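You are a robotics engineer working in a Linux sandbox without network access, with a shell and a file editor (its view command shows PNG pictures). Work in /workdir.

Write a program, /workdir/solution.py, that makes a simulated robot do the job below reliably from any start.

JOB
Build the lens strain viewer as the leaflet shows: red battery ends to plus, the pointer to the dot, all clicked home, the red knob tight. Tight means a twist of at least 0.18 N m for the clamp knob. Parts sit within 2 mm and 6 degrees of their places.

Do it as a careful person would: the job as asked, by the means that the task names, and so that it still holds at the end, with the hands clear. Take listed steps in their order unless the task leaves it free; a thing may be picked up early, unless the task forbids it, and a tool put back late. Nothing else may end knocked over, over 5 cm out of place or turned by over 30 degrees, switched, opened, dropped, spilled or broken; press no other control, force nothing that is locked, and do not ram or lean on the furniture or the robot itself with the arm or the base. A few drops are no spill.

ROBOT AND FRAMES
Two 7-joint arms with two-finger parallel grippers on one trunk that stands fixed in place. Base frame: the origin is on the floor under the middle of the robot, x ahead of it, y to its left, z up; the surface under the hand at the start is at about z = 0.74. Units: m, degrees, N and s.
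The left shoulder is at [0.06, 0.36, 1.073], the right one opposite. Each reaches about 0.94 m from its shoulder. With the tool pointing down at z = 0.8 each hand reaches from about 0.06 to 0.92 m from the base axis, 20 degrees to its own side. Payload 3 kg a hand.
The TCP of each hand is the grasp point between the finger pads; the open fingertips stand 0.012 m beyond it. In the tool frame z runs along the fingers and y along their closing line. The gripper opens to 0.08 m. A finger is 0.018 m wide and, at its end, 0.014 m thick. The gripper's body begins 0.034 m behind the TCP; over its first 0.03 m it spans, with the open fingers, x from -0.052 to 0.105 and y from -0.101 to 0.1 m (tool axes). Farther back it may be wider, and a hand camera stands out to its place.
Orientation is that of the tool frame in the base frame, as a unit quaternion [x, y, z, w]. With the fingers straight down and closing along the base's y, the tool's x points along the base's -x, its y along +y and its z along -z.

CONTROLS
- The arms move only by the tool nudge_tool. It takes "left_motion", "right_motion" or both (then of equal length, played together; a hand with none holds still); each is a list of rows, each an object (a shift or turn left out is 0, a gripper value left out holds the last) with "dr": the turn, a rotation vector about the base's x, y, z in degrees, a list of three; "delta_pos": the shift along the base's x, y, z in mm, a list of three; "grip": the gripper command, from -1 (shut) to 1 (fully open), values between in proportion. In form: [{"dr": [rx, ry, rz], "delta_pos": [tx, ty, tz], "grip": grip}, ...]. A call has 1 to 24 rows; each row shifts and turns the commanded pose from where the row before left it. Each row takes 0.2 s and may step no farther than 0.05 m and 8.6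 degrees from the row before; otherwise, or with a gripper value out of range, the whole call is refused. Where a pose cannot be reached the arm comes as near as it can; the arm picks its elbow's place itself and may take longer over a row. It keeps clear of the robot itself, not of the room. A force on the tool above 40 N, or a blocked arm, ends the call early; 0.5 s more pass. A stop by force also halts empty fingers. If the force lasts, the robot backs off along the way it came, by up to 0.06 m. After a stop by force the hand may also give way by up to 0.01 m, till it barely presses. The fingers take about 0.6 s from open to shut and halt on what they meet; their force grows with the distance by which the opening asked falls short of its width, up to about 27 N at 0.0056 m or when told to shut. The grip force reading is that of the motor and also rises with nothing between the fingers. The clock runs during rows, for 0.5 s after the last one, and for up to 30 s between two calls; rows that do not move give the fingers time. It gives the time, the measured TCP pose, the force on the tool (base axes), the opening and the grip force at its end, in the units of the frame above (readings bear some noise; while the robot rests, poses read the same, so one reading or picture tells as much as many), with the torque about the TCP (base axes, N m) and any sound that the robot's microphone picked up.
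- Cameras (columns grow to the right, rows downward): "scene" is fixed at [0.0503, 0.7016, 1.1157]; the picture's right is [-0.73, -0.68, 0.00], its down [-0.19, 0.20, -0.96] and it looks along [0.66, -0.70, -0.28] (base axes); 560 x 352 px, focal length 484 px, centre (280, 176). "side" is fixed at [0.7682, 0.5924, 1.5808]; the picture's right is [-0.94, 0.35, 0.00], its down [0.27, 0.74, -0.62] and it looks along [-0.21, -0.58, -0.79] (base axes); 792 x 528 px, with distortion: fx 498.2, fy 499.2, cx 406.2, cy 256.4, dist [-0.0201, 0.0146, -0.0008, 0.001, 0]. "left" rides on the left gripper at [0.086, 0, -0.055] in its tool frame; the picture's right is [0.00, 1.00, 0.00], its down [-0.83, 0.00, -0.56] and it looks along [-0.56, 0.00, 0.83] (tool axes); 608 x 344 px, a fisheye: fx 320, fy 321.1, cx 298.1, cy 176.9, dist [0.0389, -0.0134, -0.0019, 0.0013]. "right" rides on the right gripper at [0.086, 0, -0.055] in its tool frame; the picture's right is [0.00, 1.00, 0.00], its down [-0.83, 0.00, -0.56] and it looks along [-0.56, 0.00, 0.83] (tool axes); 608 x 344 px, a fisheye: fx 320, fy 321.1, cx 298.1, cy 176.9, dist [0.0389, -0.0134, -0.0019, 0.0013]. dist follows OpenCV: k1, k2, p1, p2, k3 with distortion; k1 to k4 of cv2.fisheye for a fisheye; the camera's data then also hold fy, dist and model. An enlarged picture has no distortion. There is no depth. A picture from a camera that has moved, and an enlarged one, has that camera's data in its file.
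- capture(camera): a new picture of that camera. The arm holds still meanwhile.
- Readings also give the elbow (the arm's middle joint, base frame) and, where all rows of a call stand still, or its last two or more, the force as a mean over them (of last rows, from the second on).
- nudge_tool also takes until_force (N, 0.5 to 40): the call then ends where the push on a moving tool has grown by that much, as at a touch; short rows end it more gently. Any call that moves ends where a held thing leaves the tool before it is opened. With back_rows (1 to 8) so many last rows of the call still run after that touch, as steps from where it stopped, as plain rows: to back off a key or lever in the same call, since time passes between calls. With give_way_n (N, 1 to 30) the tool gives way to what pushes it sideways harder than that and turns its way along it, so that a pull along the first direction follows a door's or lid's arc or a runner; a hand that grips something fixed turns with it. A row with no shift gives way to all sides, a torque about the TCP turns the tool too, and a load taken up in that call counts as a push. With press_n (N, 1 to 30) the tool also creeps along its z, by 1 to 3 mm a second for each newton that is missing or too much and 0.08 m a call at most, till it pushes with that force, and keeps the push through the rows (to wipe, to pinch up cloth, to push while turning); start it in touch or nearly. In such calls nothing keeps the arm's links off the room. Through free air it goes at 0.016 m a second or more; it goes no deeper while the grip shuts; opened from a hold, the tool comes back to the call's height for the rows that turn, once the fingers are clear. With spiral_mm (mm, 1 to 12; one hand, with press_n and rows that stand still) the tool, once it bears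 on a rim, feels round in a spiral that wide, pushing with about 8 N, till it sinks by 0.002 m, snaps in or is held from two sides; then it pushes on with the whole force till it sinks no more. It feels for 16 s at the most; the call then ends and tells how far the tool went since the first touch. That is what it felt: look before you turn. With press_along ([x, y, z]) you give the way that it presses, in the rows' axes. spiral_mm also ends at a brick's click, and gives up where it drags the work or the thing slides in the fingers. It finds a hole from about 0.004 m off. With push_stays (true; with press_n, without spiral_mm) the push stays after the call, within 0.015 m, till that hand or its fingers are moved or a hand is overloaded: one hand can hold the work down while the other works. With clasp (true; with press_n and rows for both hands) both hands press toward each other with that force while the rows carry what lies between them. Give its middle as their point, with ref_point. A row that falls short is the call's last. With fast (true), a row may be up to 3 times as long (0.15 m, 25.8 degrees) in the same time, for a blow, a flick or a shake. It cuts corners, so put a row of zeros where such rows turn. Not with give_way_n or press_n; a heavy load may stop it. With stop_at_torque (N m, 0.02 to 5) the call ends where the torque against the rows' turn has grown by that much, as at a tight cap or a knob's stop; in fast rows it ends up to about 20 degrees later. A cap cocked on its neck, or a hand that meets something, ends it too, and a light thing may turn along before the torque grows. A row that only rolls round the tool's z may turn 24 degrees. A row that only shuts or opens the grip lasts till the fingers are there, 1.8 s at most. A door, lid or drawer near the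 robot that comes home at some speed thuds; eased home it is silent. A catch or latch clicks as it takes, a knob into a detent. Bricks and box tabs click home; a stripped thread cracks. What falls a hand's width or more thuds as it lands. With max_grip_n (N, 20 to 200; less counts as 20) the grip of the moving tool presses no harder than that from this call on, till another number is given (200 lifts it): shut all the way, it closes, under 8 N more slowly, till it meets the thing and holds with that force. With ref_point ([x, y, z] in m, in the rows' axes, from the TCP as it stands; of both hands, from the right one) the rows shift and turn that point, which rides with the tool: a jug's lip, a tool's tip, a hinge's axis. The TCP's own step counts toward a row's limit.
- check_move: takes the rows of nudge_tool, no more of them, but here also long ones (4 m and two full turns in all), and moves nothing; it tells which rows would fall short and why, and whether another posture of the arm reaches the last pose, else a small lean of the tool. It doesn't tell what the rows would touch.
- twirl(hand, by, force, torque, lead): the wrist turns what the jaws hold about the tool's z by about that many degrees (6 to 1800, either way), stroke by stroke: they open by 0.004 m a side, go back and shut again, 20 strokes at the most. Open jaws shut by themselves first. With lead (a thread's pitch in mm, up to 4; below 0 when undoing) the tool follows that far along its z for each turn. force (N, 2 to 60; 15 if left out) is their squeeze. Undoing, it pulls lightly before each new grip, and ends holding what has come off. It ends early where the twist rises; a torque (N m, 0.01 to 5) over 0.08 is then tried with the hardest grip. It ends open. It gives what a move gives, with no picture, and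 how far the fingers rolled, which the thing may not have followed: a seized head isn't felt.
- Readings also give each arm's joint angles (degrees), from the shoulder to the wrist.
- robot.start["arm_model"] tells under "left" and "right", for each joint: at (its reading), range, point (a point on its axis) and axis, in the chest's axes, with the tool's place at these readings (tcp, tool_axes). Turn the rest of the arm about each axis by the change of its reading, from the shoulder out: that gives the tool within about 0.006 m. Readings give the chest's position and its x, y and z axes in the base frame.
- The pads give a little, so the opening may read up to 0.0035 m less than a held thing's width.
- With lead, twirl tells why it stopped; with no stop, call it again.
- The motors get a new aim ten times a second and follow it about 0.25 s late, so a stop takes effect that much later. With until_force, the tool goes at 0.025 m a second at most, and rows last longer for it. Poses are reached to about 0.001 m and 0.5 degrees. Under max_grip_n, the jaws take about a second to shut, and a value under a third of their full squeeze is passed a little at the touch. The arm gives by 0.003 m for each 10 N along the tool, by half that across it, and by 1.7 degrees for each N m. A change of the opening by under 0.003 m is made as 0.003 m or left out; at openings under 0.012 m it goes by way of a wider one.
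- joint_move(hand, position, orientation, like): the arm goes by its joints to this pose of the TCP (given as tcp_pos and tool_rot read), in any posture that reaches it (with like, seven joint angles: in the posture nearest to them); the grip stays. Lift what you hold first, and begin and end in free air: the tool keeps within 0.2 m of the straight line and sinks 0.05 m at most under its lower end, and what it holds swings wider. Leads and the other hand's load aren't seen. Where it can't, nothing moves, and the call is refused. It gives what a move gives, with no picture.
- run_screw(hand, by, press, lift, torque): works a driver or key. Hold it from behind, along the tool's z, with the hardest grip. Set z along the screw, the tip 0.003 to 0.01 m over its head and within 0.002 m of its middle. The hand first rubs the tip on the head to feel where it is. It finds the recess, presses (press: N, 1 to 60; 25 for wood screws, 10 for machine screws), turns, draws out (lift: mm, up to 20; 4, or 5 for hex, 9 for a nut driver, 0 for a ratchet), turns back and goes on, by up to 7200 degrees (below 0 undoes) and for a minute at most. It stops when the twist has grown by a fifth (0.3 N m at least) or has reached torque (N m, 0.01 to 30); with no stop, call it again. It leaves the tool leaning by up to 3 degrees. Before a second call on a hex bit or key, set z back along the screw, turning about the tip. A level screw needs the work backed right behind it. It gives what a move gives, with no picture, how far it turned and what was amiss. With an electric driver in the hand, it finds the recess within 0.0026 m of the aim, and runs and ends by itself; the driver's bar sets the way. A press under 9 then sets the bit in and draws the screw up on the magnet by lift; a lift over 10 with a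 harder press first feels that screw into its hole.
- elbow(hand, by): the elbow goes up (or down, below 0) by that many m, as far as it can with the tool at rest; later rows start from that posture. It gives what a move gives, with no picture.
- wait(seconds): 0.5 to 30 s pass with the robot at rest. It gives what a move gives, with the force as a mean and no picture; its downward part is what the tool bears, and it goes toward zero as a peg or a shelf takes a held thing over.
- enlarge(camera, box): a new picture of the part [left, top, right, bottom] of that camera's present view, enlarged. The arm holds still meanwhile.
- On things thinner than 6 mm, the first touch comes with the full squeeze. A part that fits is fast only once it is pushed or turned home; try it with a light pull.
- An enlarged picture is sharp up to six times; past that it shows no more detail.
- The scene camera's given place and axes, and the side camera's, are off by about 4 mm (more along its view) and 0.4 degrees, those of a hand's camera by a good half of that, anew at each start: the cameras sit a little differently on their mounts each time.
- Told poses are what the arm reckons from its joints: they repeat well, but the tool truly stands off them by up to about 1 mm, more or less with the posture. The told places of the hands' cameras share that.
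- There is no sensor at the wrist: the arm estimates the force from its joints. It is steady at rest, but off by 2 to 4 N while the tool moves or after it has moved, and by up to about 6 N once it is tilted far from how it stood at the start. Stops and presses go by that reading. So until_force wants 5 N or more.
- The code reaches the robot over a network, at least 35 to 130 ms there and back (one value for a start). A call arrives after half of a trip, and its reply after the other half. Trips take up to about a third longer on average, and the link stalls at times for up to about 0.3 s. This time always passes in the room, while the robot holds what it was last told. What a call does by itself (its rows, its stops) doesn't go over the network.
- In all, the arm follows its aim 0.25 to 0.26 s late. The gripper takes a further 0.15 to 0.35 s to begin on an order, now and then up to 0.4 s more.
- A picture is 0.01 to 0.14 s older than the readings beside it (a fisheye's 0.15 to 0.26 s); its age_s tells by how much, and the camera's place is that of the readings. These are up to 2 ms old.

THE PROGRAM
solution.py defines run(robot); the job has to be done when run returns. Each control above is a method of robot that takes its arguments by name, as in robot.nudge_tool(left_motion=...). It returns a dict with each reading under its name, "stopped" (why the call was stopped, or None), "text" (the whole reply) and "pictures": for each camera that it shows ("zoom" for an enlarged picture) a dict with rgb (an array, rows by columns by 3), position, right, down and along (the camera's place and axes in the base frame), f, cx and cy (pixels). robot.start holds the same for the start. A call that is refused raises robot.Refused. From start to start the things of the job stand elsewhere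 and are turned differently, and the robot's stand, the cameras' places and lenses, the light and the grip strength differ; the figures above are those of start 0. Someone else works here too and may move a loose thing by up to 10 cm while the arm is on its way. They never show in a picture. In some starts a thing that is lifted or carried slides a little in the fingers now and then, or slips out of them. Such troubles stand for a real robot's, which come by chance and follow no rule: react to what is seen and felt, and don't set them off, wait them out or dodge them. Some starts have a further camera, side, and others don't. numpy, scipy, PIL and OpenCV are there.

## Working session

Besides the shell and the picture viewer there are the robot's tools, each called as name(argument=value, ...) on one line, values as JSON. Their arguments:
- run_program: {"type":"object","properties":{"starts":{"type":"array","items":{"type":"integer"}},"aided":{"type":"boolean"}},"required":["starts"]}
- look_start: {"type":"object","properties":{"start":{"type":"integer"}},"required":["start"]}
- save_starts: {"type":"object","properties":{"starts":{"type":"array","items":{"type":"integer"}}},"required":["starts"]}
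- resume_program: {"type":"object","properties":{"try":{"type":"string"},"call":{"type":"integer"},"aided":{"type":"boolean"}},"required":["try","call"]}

Start 0 reads:
clock: 0.0
left_tcp_pos: [0.5095, 0.2332, 1.0763]
left_tool_rot: [-0.001, 1.0, 0.0, 0.001]
left_force: [0.0, 0.0, 0.0]
left_moment: [0.0, 0.0, 0.0]
left_finger_gap: 0.08
left_finger_force: 0.1
left_joint angles: [7.3, -14.1, 8.1, 133.4, 2.3, 60.6, 14.0]
left_elbow: [0.0602, 0.3482, 1.3989]
right_tcp_pos: [0.512, -0.2734, 1.051]
right_tool_rot: [0.0, 1.0, 0.0, 0.0]
right_force: [0.0, 0.0, 0.0]
right_moment: [0.0, 0.0, 0.0]
right_finger_gap: 0.08
right_finger_force: 0.1
right_joint angles: [6.3, -13.6, 4.4, 136.8, 1.2, 56.8, 9.9]
right_elbow: [0.0649, -0.3529, 1.399]
chest position: [-0.0002, 0.0002, 1.0731]
chest axes: [[1.0, 0.0004, 0.0], [-0.0004, 1.0, 0.0], [0.0, 0.0, 1.0]]
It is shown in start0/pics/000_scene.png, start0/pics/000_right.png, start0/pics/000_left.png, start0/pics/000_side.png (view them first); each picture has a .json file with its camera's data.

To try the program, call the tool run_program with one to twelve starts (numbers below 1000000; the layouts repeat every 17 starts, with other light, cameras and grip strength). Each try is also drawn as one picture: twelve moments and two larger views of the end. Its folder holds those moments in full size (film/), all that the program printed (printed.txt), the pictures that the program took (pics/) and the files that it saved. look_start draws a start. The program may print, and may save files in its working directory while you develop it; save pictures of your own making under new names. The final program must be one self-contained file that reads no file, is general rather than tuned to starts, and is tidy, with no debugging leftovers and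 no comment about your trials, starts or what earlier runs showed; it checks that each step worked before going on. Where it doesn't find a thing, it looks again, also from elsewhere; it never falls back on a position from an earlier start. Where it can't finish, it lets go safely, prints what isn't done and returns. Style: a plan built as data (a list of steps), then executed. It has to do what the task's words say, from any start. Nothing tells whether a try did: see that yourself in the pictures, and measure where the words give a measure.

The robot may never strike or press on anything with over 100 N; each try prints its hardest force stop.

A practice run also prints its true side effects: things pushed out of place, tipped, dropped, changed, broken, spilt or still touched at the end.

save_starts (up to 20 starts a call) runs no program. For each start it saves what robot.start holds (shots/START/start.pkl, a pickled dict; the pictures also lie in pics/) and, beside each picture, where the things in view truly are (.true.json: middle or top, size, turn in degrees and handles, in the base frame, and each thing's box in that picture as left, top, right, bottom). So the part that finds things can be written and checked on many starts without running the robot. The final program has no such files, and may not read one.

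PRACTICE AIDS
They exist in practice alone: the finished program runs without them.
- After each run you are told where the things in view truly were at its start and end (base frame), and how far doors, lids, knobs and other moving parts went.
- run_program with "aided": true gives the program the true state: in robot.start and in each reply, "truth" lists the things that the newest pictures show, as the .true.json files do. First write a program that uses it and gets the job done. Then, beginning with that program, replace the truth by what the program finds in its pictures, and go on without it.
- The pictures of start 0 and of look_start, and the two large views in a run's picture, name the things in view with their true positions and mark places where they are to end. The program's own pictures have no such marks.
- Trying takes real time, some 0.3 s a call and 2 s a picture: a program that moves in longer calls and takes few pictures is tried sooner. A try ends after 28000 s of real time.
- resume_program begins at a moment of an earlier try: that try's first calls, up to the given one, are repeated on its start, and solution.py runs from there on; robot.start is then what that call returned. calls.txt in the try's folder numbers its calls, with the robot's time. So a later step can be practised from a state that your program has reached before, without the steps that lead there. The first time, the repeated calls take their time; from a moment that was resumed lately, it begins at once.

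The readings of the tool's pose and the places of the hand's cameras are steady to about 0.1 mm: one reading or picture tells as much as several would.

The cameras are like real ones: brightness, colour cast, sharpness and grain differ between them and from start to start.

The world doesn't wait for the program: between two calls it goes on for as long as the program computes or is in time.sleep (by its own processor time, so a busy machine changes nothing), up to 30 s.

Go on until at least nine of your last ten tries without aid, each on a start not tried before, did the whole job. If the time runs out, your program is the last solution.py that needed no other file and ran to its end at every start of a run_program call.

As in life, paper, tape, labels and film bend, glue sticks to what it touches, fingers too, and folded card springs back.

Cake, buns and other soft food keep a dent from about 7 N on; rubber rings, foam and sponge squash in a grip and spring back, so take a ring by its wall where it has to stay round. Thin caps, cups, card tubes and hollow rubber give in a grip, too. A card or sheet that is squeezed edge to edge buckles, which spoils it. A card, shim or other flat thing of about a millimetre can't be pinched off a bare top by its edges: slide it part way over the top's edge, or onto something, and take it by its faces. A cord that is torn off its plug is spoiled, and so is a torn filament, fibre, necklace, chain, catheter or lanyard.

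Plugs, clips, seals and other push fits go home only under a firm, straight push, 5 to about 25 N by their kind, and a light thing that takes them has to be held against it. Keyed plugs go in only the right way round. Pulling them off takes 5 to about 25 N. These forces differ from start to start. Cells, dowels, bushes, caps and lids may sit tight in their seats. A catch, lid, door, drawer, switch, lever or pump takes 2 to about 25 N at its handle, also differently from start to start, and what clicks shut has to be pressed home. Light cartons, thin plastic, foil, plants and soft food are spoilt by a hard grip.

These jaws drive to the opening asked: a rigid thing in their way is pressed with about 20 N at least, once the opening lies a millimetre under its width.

```bash
cd /workdir; ls -laR . | head -60; cat start0/pics/*.json
```

```text
.:
total 16
drwxr-xr-x  4 agent agent 4096 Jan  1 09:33 .
drwxr-xr-x 22 root  root  4096 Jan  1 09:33 ..
drwxr-xr-x  2 agent agent 4096 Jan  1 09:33 pics
drwxr-xr-x  3 agent agent 4096 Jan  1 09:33 start0

./pics:
total 8
drwxr-xr-x 2 agent agent 4096 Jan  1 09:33 .
drwxr-xr-x 4 agent agent 4096 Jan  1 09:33 ..

./start0:
total 12
drwxr-xr-x 3 agent agent 4096 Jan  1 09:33 .
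drwxr-xr-x 4 agent agent 4096 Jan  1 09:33 ..
drwxr-xr-x 2 agent agent 4096 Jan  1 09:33 pics

./start0/pics:
total 1476
drwxr-xr-x 2 agent agent   4096 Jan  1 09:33 .
drwxr-xr-x 3 agent agent   4096 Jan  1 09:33 ..
-rw-r--r-- 1 agent agent    274 Jan  1  1970 000_left.json
-rw-r--r-- 1 agent agent 291039 Jan  1  1970 000_left.png
-rw-r--r-- 1 agent agent    273 Jan  1  1970 000_right.json
-rw-r--r-- 1 agent agent 293775 Jan  1  1970 000_right.png
-rw-r--r-- 1 agent agent    198 Jan  1  1970 000_scene.json
-rw-r--r-- 1 agent agent 267020 Jan  1  1970 000_scene.png
-rw-r--r-- 1 agent agent    273 Jan  1  1970 000_side.json
-rw-r--r-- 1 agent agent 626508 Jan  1  1970 000_side.png
{"position": [0.4243, 0.2329, 1.1305], "right": [-0.0008, 1.0, -0.0006], "down": [0.8259, 0.0009, 0.5638], "along": [0.5638, -0.0001, -0.8259], "f": 320.0, "cx": 298.1, "cy": 176.9, "fy": 321.1, "dist": [0.0389, -0.0134, -0.0019, 0.0013], "model": "fisheye", "age_s": 0.224}{"position": [0.4266, -0.2721, 1.1062], "right": [-0.0004, 1.0, 0.0001], "down": [0.8273, 0.0002, 0.5619], "along": [0.5619, 0.0003, -0.8273], "f": 320.0, "cx": 298.1, "cy": 176.9, "fy": 321.1, "dist": [0.0389, -0.0134, -0.0019, 0.0013], "model": "fisheye", "age_s": 0.196}{"position": [0.0503, 0.7016, 1.1157], "right": [-0.7295, -0.684, 0.0], "down": [-0.1896, 0.2022, -0.9608], "along": [0.6572, -0.7009, -0.2772], "f": 483.6, "cx": 280.0, "cy": 176.0, "age_s": 0.043}{"position": [0.7682, 0.5924, 1.5808], "right": [-0.9374, 0.3484, 0.0], "down": [0.2743, 0.738, -0.6166], "along": [-0.2148, -0.578, -0.7873], "f": 498.2, "cx": 406.2, "cy": 256.4, "fy": 499.2, "dist": [-0.0201, 0.0146, -0.0008, 0.001, 0], "model": "radial", "age_s": 0.04}
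```

View /workdir/start0/pics/000_scene.png

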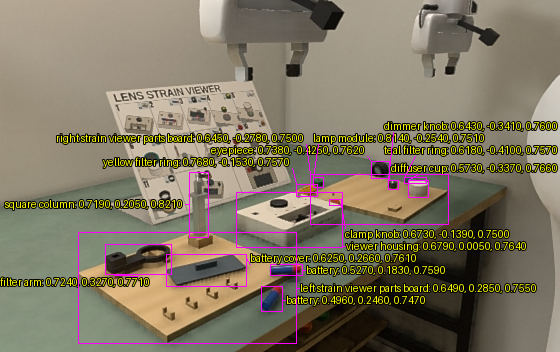

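View /workdir/start0/pics/000_right.png

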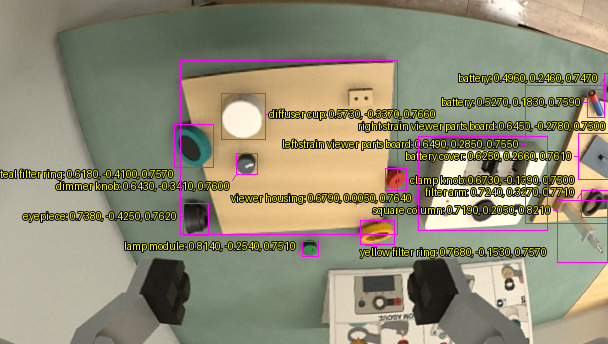

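View /workdir/start0/pics/000_left.png

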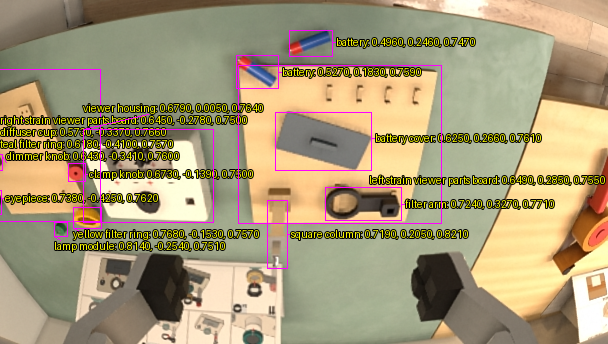

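View /workdir/start0/pics/000_side.png

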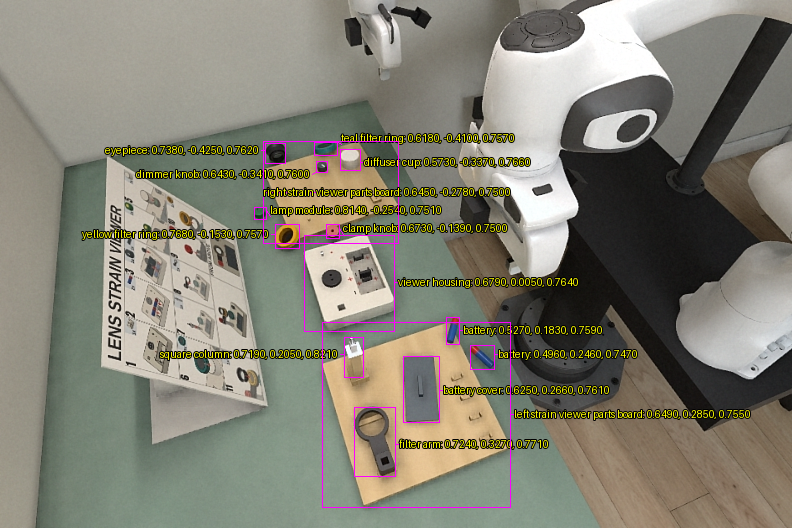

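save_starts(starts=[0,1,2,3,4,5,6,7,8,9,10,11,12,13,14,15,16])

```text
shots/0: start.pkl, pics/000_scene.true.json, pics/000_right.true.json, pics/000_left.true.json, pics/000_side.true.json
shots/1: start.pkl, pics/000_scene.true.json, pics/000_right.true.json, pics/000_left.true.json, pics/000_side.true.json
shots/2: start.pkl, pics/000_scene.true.json, pics/000_right.true.json, pics/000_left.true.json, pics/000_side.true.json
shots/3: start.pkl, pics/000_scene.true.json, pics/000_right.true.json, pics/000_left.true.json, pics/000_side.true.json
shots/4: start.pkl, pics/000_scene.true.json, pics/000_right.true.json, pics/000_left.true.json, pics/000_side.true.json
shots/5: start.pkl, pics/000_scene.true.json, pics/000_right.true.json, pics/000_left.true.json, pics/000_side.true.json
shots/6: start.pkl, pics/000_scene.true.json, pics/000_right.true.json, pics/000_left.true.json, pics/000_side.true.json
shots/7: start.pkl, pics/000_scene.true.json, pics/000_right.true.json, pics/000_left.true.json, pics/000_side.true.json
shots/8: start.pkl, pics/000_scene.true.json, pics/000_right.true.json, pics/000_left.true.json, pics/000_side.true.json
shots/9: start.pkl, pics/000_scene.true.json, pics/000_right.true.json, pics/000_left.true.json, pics/000_side.true.json
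shots/10: start.pkl, pics/000_scene.true.json, pics/000_right.true.json, pics/000_left.true.json, pics/000_side.true.json
shots/11: start.pkl, pics/000_scene.true.json, pics/000_right.true.json, pics/000_left.true.json, pics/000_side.true.json
shots/12: start.pkl, pics/000_scene.true.json, pics/000_right.true.json, pics/000_left.true.json, pics/000_side.true.json
shots/13: start.pkl, pics/000_scene.true.json, pics/000_right.true.json, pics/000_left.true.json, pics/000_side.true.json
shots/14: start.pkl, pics/000_scene.true.json, pics/000_right.true.json, pics/000_left.true.json, pics/000_side.true.json
shots/15: start.pkl, pics/000_scene.true.json, pics/000_right.true.json, pics/000_left.true.json, pics/000_side.true.json
shots/16: start.pkl, pics/000_scene.true.json, pics/000_right.true.json, pics/000_left.true.json, pics/000_side.true.json
```

```bash
cd /workdir; ls shots/0 shots/0/pics; cat shots/0/pics/000_side.true.json; echo; python3 -c "
import pickle
s=pickle.load(open('shots/0/start.pkl','rb'))
for k,v in s.items():
    if k=='pictures':
        for c,p in v.items(): print(c,{a:(b.shape if a=='rgb' else b) for a,b in p.items()})
    else: print(k,repr(v))
"; python3 -V; python3 -c "import cv2,scipy,numpy;print(cv2.__version__,scipy.__version__,numpy.__version__)"; nproc; free -g; pip list 2>/dev/null
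```

```text
shots/0:
pics
start.pkl

shots/0/pics:
000_left.json
000_left.png
000_left.true.json
000_right.json
000_right.png
000_right.true.json
000_scene.json
000_scene.png
000_scene.true.json
000_side.json
000_side.png
000_side.true.json
{"time_s": 0.0, "things": [{"name": "diffuser cup", "centre": [0.573, -0.337, 0.766], "size": [0.046, 0.046, 0.028], "yaw": 91.0, "tilt": 0, "foot_top_z": [0.752, 0.78], "box": [340, 149, 360, 170]}, {"name": "teal filter ring", "centre": [0.618, -0.41, 0.757], "size": [0.055, 0.055, 0.013], "yaw": 25.0, "tilt": 25, "foot_top_z": [0.736, 0.778], "box": [314, 142, 337, 155]}, {"name": "filter arm", "centre": [0.724, 0.327, 0.771], "size": [0.11, 0.056, 0.024], "yaw": -90.0, "tilt": 0, "foot_top_z": [0.759, 0.783], "box": [354, 407, 395, 476]}, {"name": "yellow filter ring", "centre": [0.768, -0.153, 0.757], "size": [0.052, 0.052, 0.019], "yaw": -171.0, "tilt": 25, "foot_top_z": [0.736, 0.778], "box": [275, 224, 299, 248]}, {"name": "eyepiece", "centre": [0.738, -0.425, 0.762], "size": [0.048, 0.048, 0.028], "yaw": 6.0, "tilt": 82, "foot_top_z": [0.729, 0.795], "box": [265, 143, 285, 163]}, {"name": "battery", "centre": [0.496, 0.246, 0.747], "size": [0.05, 0.014, 0.015], "yaw": -68.0, "tilt": 172, "foot_top_z": [0.739, 0.755], "box": [470, 345, 494, 369]}, {"name": "battery", "centre": [0.527, 0.183, 0.759], "size": [0.05, 0.014, 0.015], "yaw": -126.0, "tilt": 9, "foot_top_z": [0.751, 0.767], "box": [446, 317, 459, 344]}, {"name": "battery cover", "centre": [0.625, 0.266, 0.761], "size": [0.118, 0.056, 0.018], "yaw": 72.0, "tilt": 0, "foot_top_z": [0.752, 0.769], "box": [403, 356, 439, 422]}, {"name": "lamp module", "centre": [0.814, -0.254, 0.751], "size": [0.026, 0.026, 0.022], "yaw": -55.0, "tilt": 180, "foot_top_z": [0.74, 0.762],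 "box": [254, 207, 266, 219]}, {"name": "square column", "centre": [0.719, 0.205, 0.821], "size": [0.024, 0.024, 0.135], "yaw": -90.0, "tilt": 0, "foot_top_z": [0.754, 0.889], "box": [344, 337, 363, 377]}, {"name": "clamp knob", "centre": [0.673, -0.139, 0.75], "size": [0.028, 0.028, 0.015], "yaw": 157.0, "tilt": 24, "foot_top_z": [0.736, 0.764], "box": [326, 224, 339, 238]}, {"name": "dimmer knob", "centre": [0.643, -0.341, 0.76], "size": [0.024, 0.024, 0.016], "yaw": -157.0, "tilt": 0, "foot_top_z": [0.752, 0.768], "box": [316, 161, 327, 172]}, {"name": "right strain viewer parts board", "centre": [0.645, -0.278, 0.75], "size": [0.25, 0.25, 0.02], "yaw": -85.0, "tilt": 0, "foot_top_z": [0.74, 0.76], "box": [263, 141, 398, 243]}, {"name": "left strain viewer parts board", "centre": [0.649, 0.285, 0.755], "size": [0.25, 0.25, 0.03], "yaw": -90.0, "tilt": 0, "foot_top_z": [0.74, 0.77], "box": [322, 322, 510, 507]}, {"name": "viewer housing", "centre": [0.679, 0.005, 0.764], "size": [0.18, 0.138, 0.048], "yaw": -90.0, "tilt": 0, "foot_top_z": [0.74, 0.788], "box": [304, 235, 394, 331]}]}
stopped None
text 'clock: 0.0\nleft_tcp_pos: [0.5095, 0.2332, 1.0763]\nleft_tool_rot: [-0.001, 1.0, 0.0, 0.001]\nleft_force: [0.0, 0.0, 0.0]\nleft_moment: [0.0, 0.0, 0.0]\nleft_finger_gap: 0.08\nleft_finger_force: 0.1\nleft_joint angles: [7.3, -14.1, 8.1, 133.4, 2.3, 60.6, 14.0]\nleft_elbow: [0.0602, 0.3482, 1.3989]\nright_tcp_pos: [0.512, -0.2734, 1.051]\nright_tool_rot: [0.0, 1.0, 0.0, 0.0]\nright_force: [0.0, 0.0, 0.0]\nright_moment: [0.0, 0.0, 0.0]\nright_finger_gap: 0.08\nright_finger_force: 0.1\nright_joint angles: [6.3, -13.6, 4.4, 136.8, 1.2, 56.8, 9.9]\nright_elbow: [0.0649, -0.3529, 1.399]\nchest position: [-0.0002, 0.0002, 1.0731]\nchest axes: [[1.0, 0.0004, 0.0], [-0.0004, 1.0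, 0.0], [0.0, 0.0, 1.0]]'
clock 0.0
left_tcp_pos [0.5095, 0.2332, 1.0763]
left_tool_rot [-0.001, 1.0, 0.0, 0.001]
left_force [0.0, 0.0, 0.0]
left_moment [0.0, 0.0, 0.0]
left_finger_gap 0.08
left_finger_force 0.1
left_joint angles [7.3, -14.1, 8.1, 133.4, 2.3, 60.6, 14.0]
left_elbow [0.0602, 0.3482, 1.3989]
right_tcp_pos [0.512, -0.2734, 1.051]
right_tool_rot [0.0, 1.0, 0.0, 0.0]
right_force [0.0, 0.0, 0.0]
right_moment [0.0, 0.0, 0.0]
right_finger_gap 0.08
right_finger_force 0.1
right_joint angles [6.3, -13.6, 4.4, 136.8, 1.2, 56.8, 9.9]
right_elbow [0.0649, -0.3529, 1.399]
chest position [-0.0002, 0.0002, 1.0731]
chest axes [[1.0, 0.0004, 0.0], [-0.0004, 1.0, 0.0], [0.0, 0.0, 1.0]]
scene {'position': array([0.0503, 0.7016, 1.1157]), 'right': array([-0.7295, -0.684 ,  0.    ]), 'down': array([-0.1896,  0.2022, -0.9608]), 'along': array([ 0.6572, -0.7009, -0.2772]), 'f': 483.6, 'cx': 280.0, 'cy': 176.0, 'age_s': 0.043, 'rgb': (352, 560, 3)}
right {'position': array([ 0.4266, -0.2721,  1.1062]), 'right': array([-4.e-04,  1.e+00,  1.e-04]), 'down': array([8.273e-01, 2.000e-04, 5.619e-01]), 'along': array([ 5.619e-01,  3.000e-04, -8.273e-01]), 'f': 320.0, 'cx': 298.1, 'cy': 176.9, 'fy': 321.1, 'dist': array([ 0.0389, -0.0134, -0.0019,  0.0013]), 'model': 'fisheye', 'age_s': 0.196, 'rgb': (344, 608, 3)}
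left {'position': array([0.4243, 0.2329, 1.1305]), 'right': array([-8.e-04,  1.e+00, -6.e-04]), 'down': array([0.8259, 0.0009, 0.5638]), 'along': array([ 5.638e-01, -1.000e-04, -8.259e-01]), 'f': 320.0, 'cx': 298.1, 'cy': 176.9, 'fy': 321.1, 'dist': array([ 0.0389, -0.0134, -0.0019,  0.0013]), 'model': 'fisheye', 'age_s': 0.224, 'rgb': (344, 608, 3)}
side {'position': array([0.7682, 0.5924, 1.5808]), 'right': array([-0.9374,  0.3484,  0.    ]), 'down': array([ 0.2743,  0.738 , -0.6166]), 'along': array([-0.2148, -0.578 , -0.7873]), 'f': 498.2, 'cx': 406.2, 'cy': 256.4, 'fy': 499.2, 'dist': array([-0.0201,  0.0146, -0.0008,  0.001 ,  0.    ]), 'model': 'radial', 'age_s': 0.04, 'rgb': (528, 792, 3)}
arm_model {'left': {'at': [7.29, -14.14, 8.05, 133.37, 2.28, 60.56, 14.03], 'range': [[-164.0, 164.0], [-99.0, 99.0], [-164.0, 164.0], [6.0, 174.0], [-164.0, 164.0], [-33.0, 179.0], [-209.0, 119.0]], 'point': [[0.06, 0.36, 0.0], [0.06, 0.36, 0.0], [-0.0166, 0.3698, 0.3064], [0.0605, 0.3483, 0.3264], [0.4237, 0.2544, 0.21], [0.4237, 0.2544, 0.21], [0.5093, 0.2331, 0.1032]], 'axis': [[0.0, 0.0, -1.0], [0.1268, 0.9919, 0.0], [0.2423, -0.031, -0.9697], [0.2603, 0.9649, 0.0342], [-0.8458, 0.2108, 0.4901], [0.2416, 0.9704, -0.0005], [-0.0014, 0.0008, 1.0]], 'slides': [False, False, False, False, False, False, False], 'tcp': [0.5094, 0.233, 0.0032], 'tool_axes': [[-1.0, -0.0008, -0.0014], [-0.0008, 1.0, -0.0008], [0.0014, -0.0008, -1.0]]}, 'right': {'at': [6.26, -13.65, 4.41, 136.84, 1.24, 56.81, 9.86], 'range': [[-164.0, 164.0], [-99.0, 99.0], [-164.0, 164.0], [6.0, 174.0], [-164.0, 164.0], [-33.0, 179.0], [-209.0, 119.0]], 'point': [[0.06, -0.36, 0.0], [0.06, -0.36, 0.0], [-0.0141, -0.3681, 0.3071], [0.0646, -0.3531, 0.3265], [0.4253, -0.2885, 0.1851], [0.4253, -0.2885, 0.1851], [0.512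, -0.2735, 0.0781]], 'axis': [[0.0, 0.0, 1.0], [-0.109, 0.994, 0.0], [-0.2346, -0.0257, 0.9718], [-0.183, 0.9829, -0.0182], [0.8242, 0.1434, -0.5479], [-0.1714, 0.9852, 0.0], [-0.0004, -0.0001, -1.0]], 'slides': [False, False, False, False, False, False, False], 'tcp': [0.512, -0.2735, -0.0219], 'tool_axes': [[-1.0, -0.0001, 0.0004], [-0.0001, 1.0, -0.0001], [-0.0004, -0.0001, -1.0]]}}
Python 3.13.15
4.12.0 1.16.1 2.3.5
2
               total        used        free      shared  buff/cache   available
Mem:               3           0           3           0           0           3
Swap:              0           0           0
```

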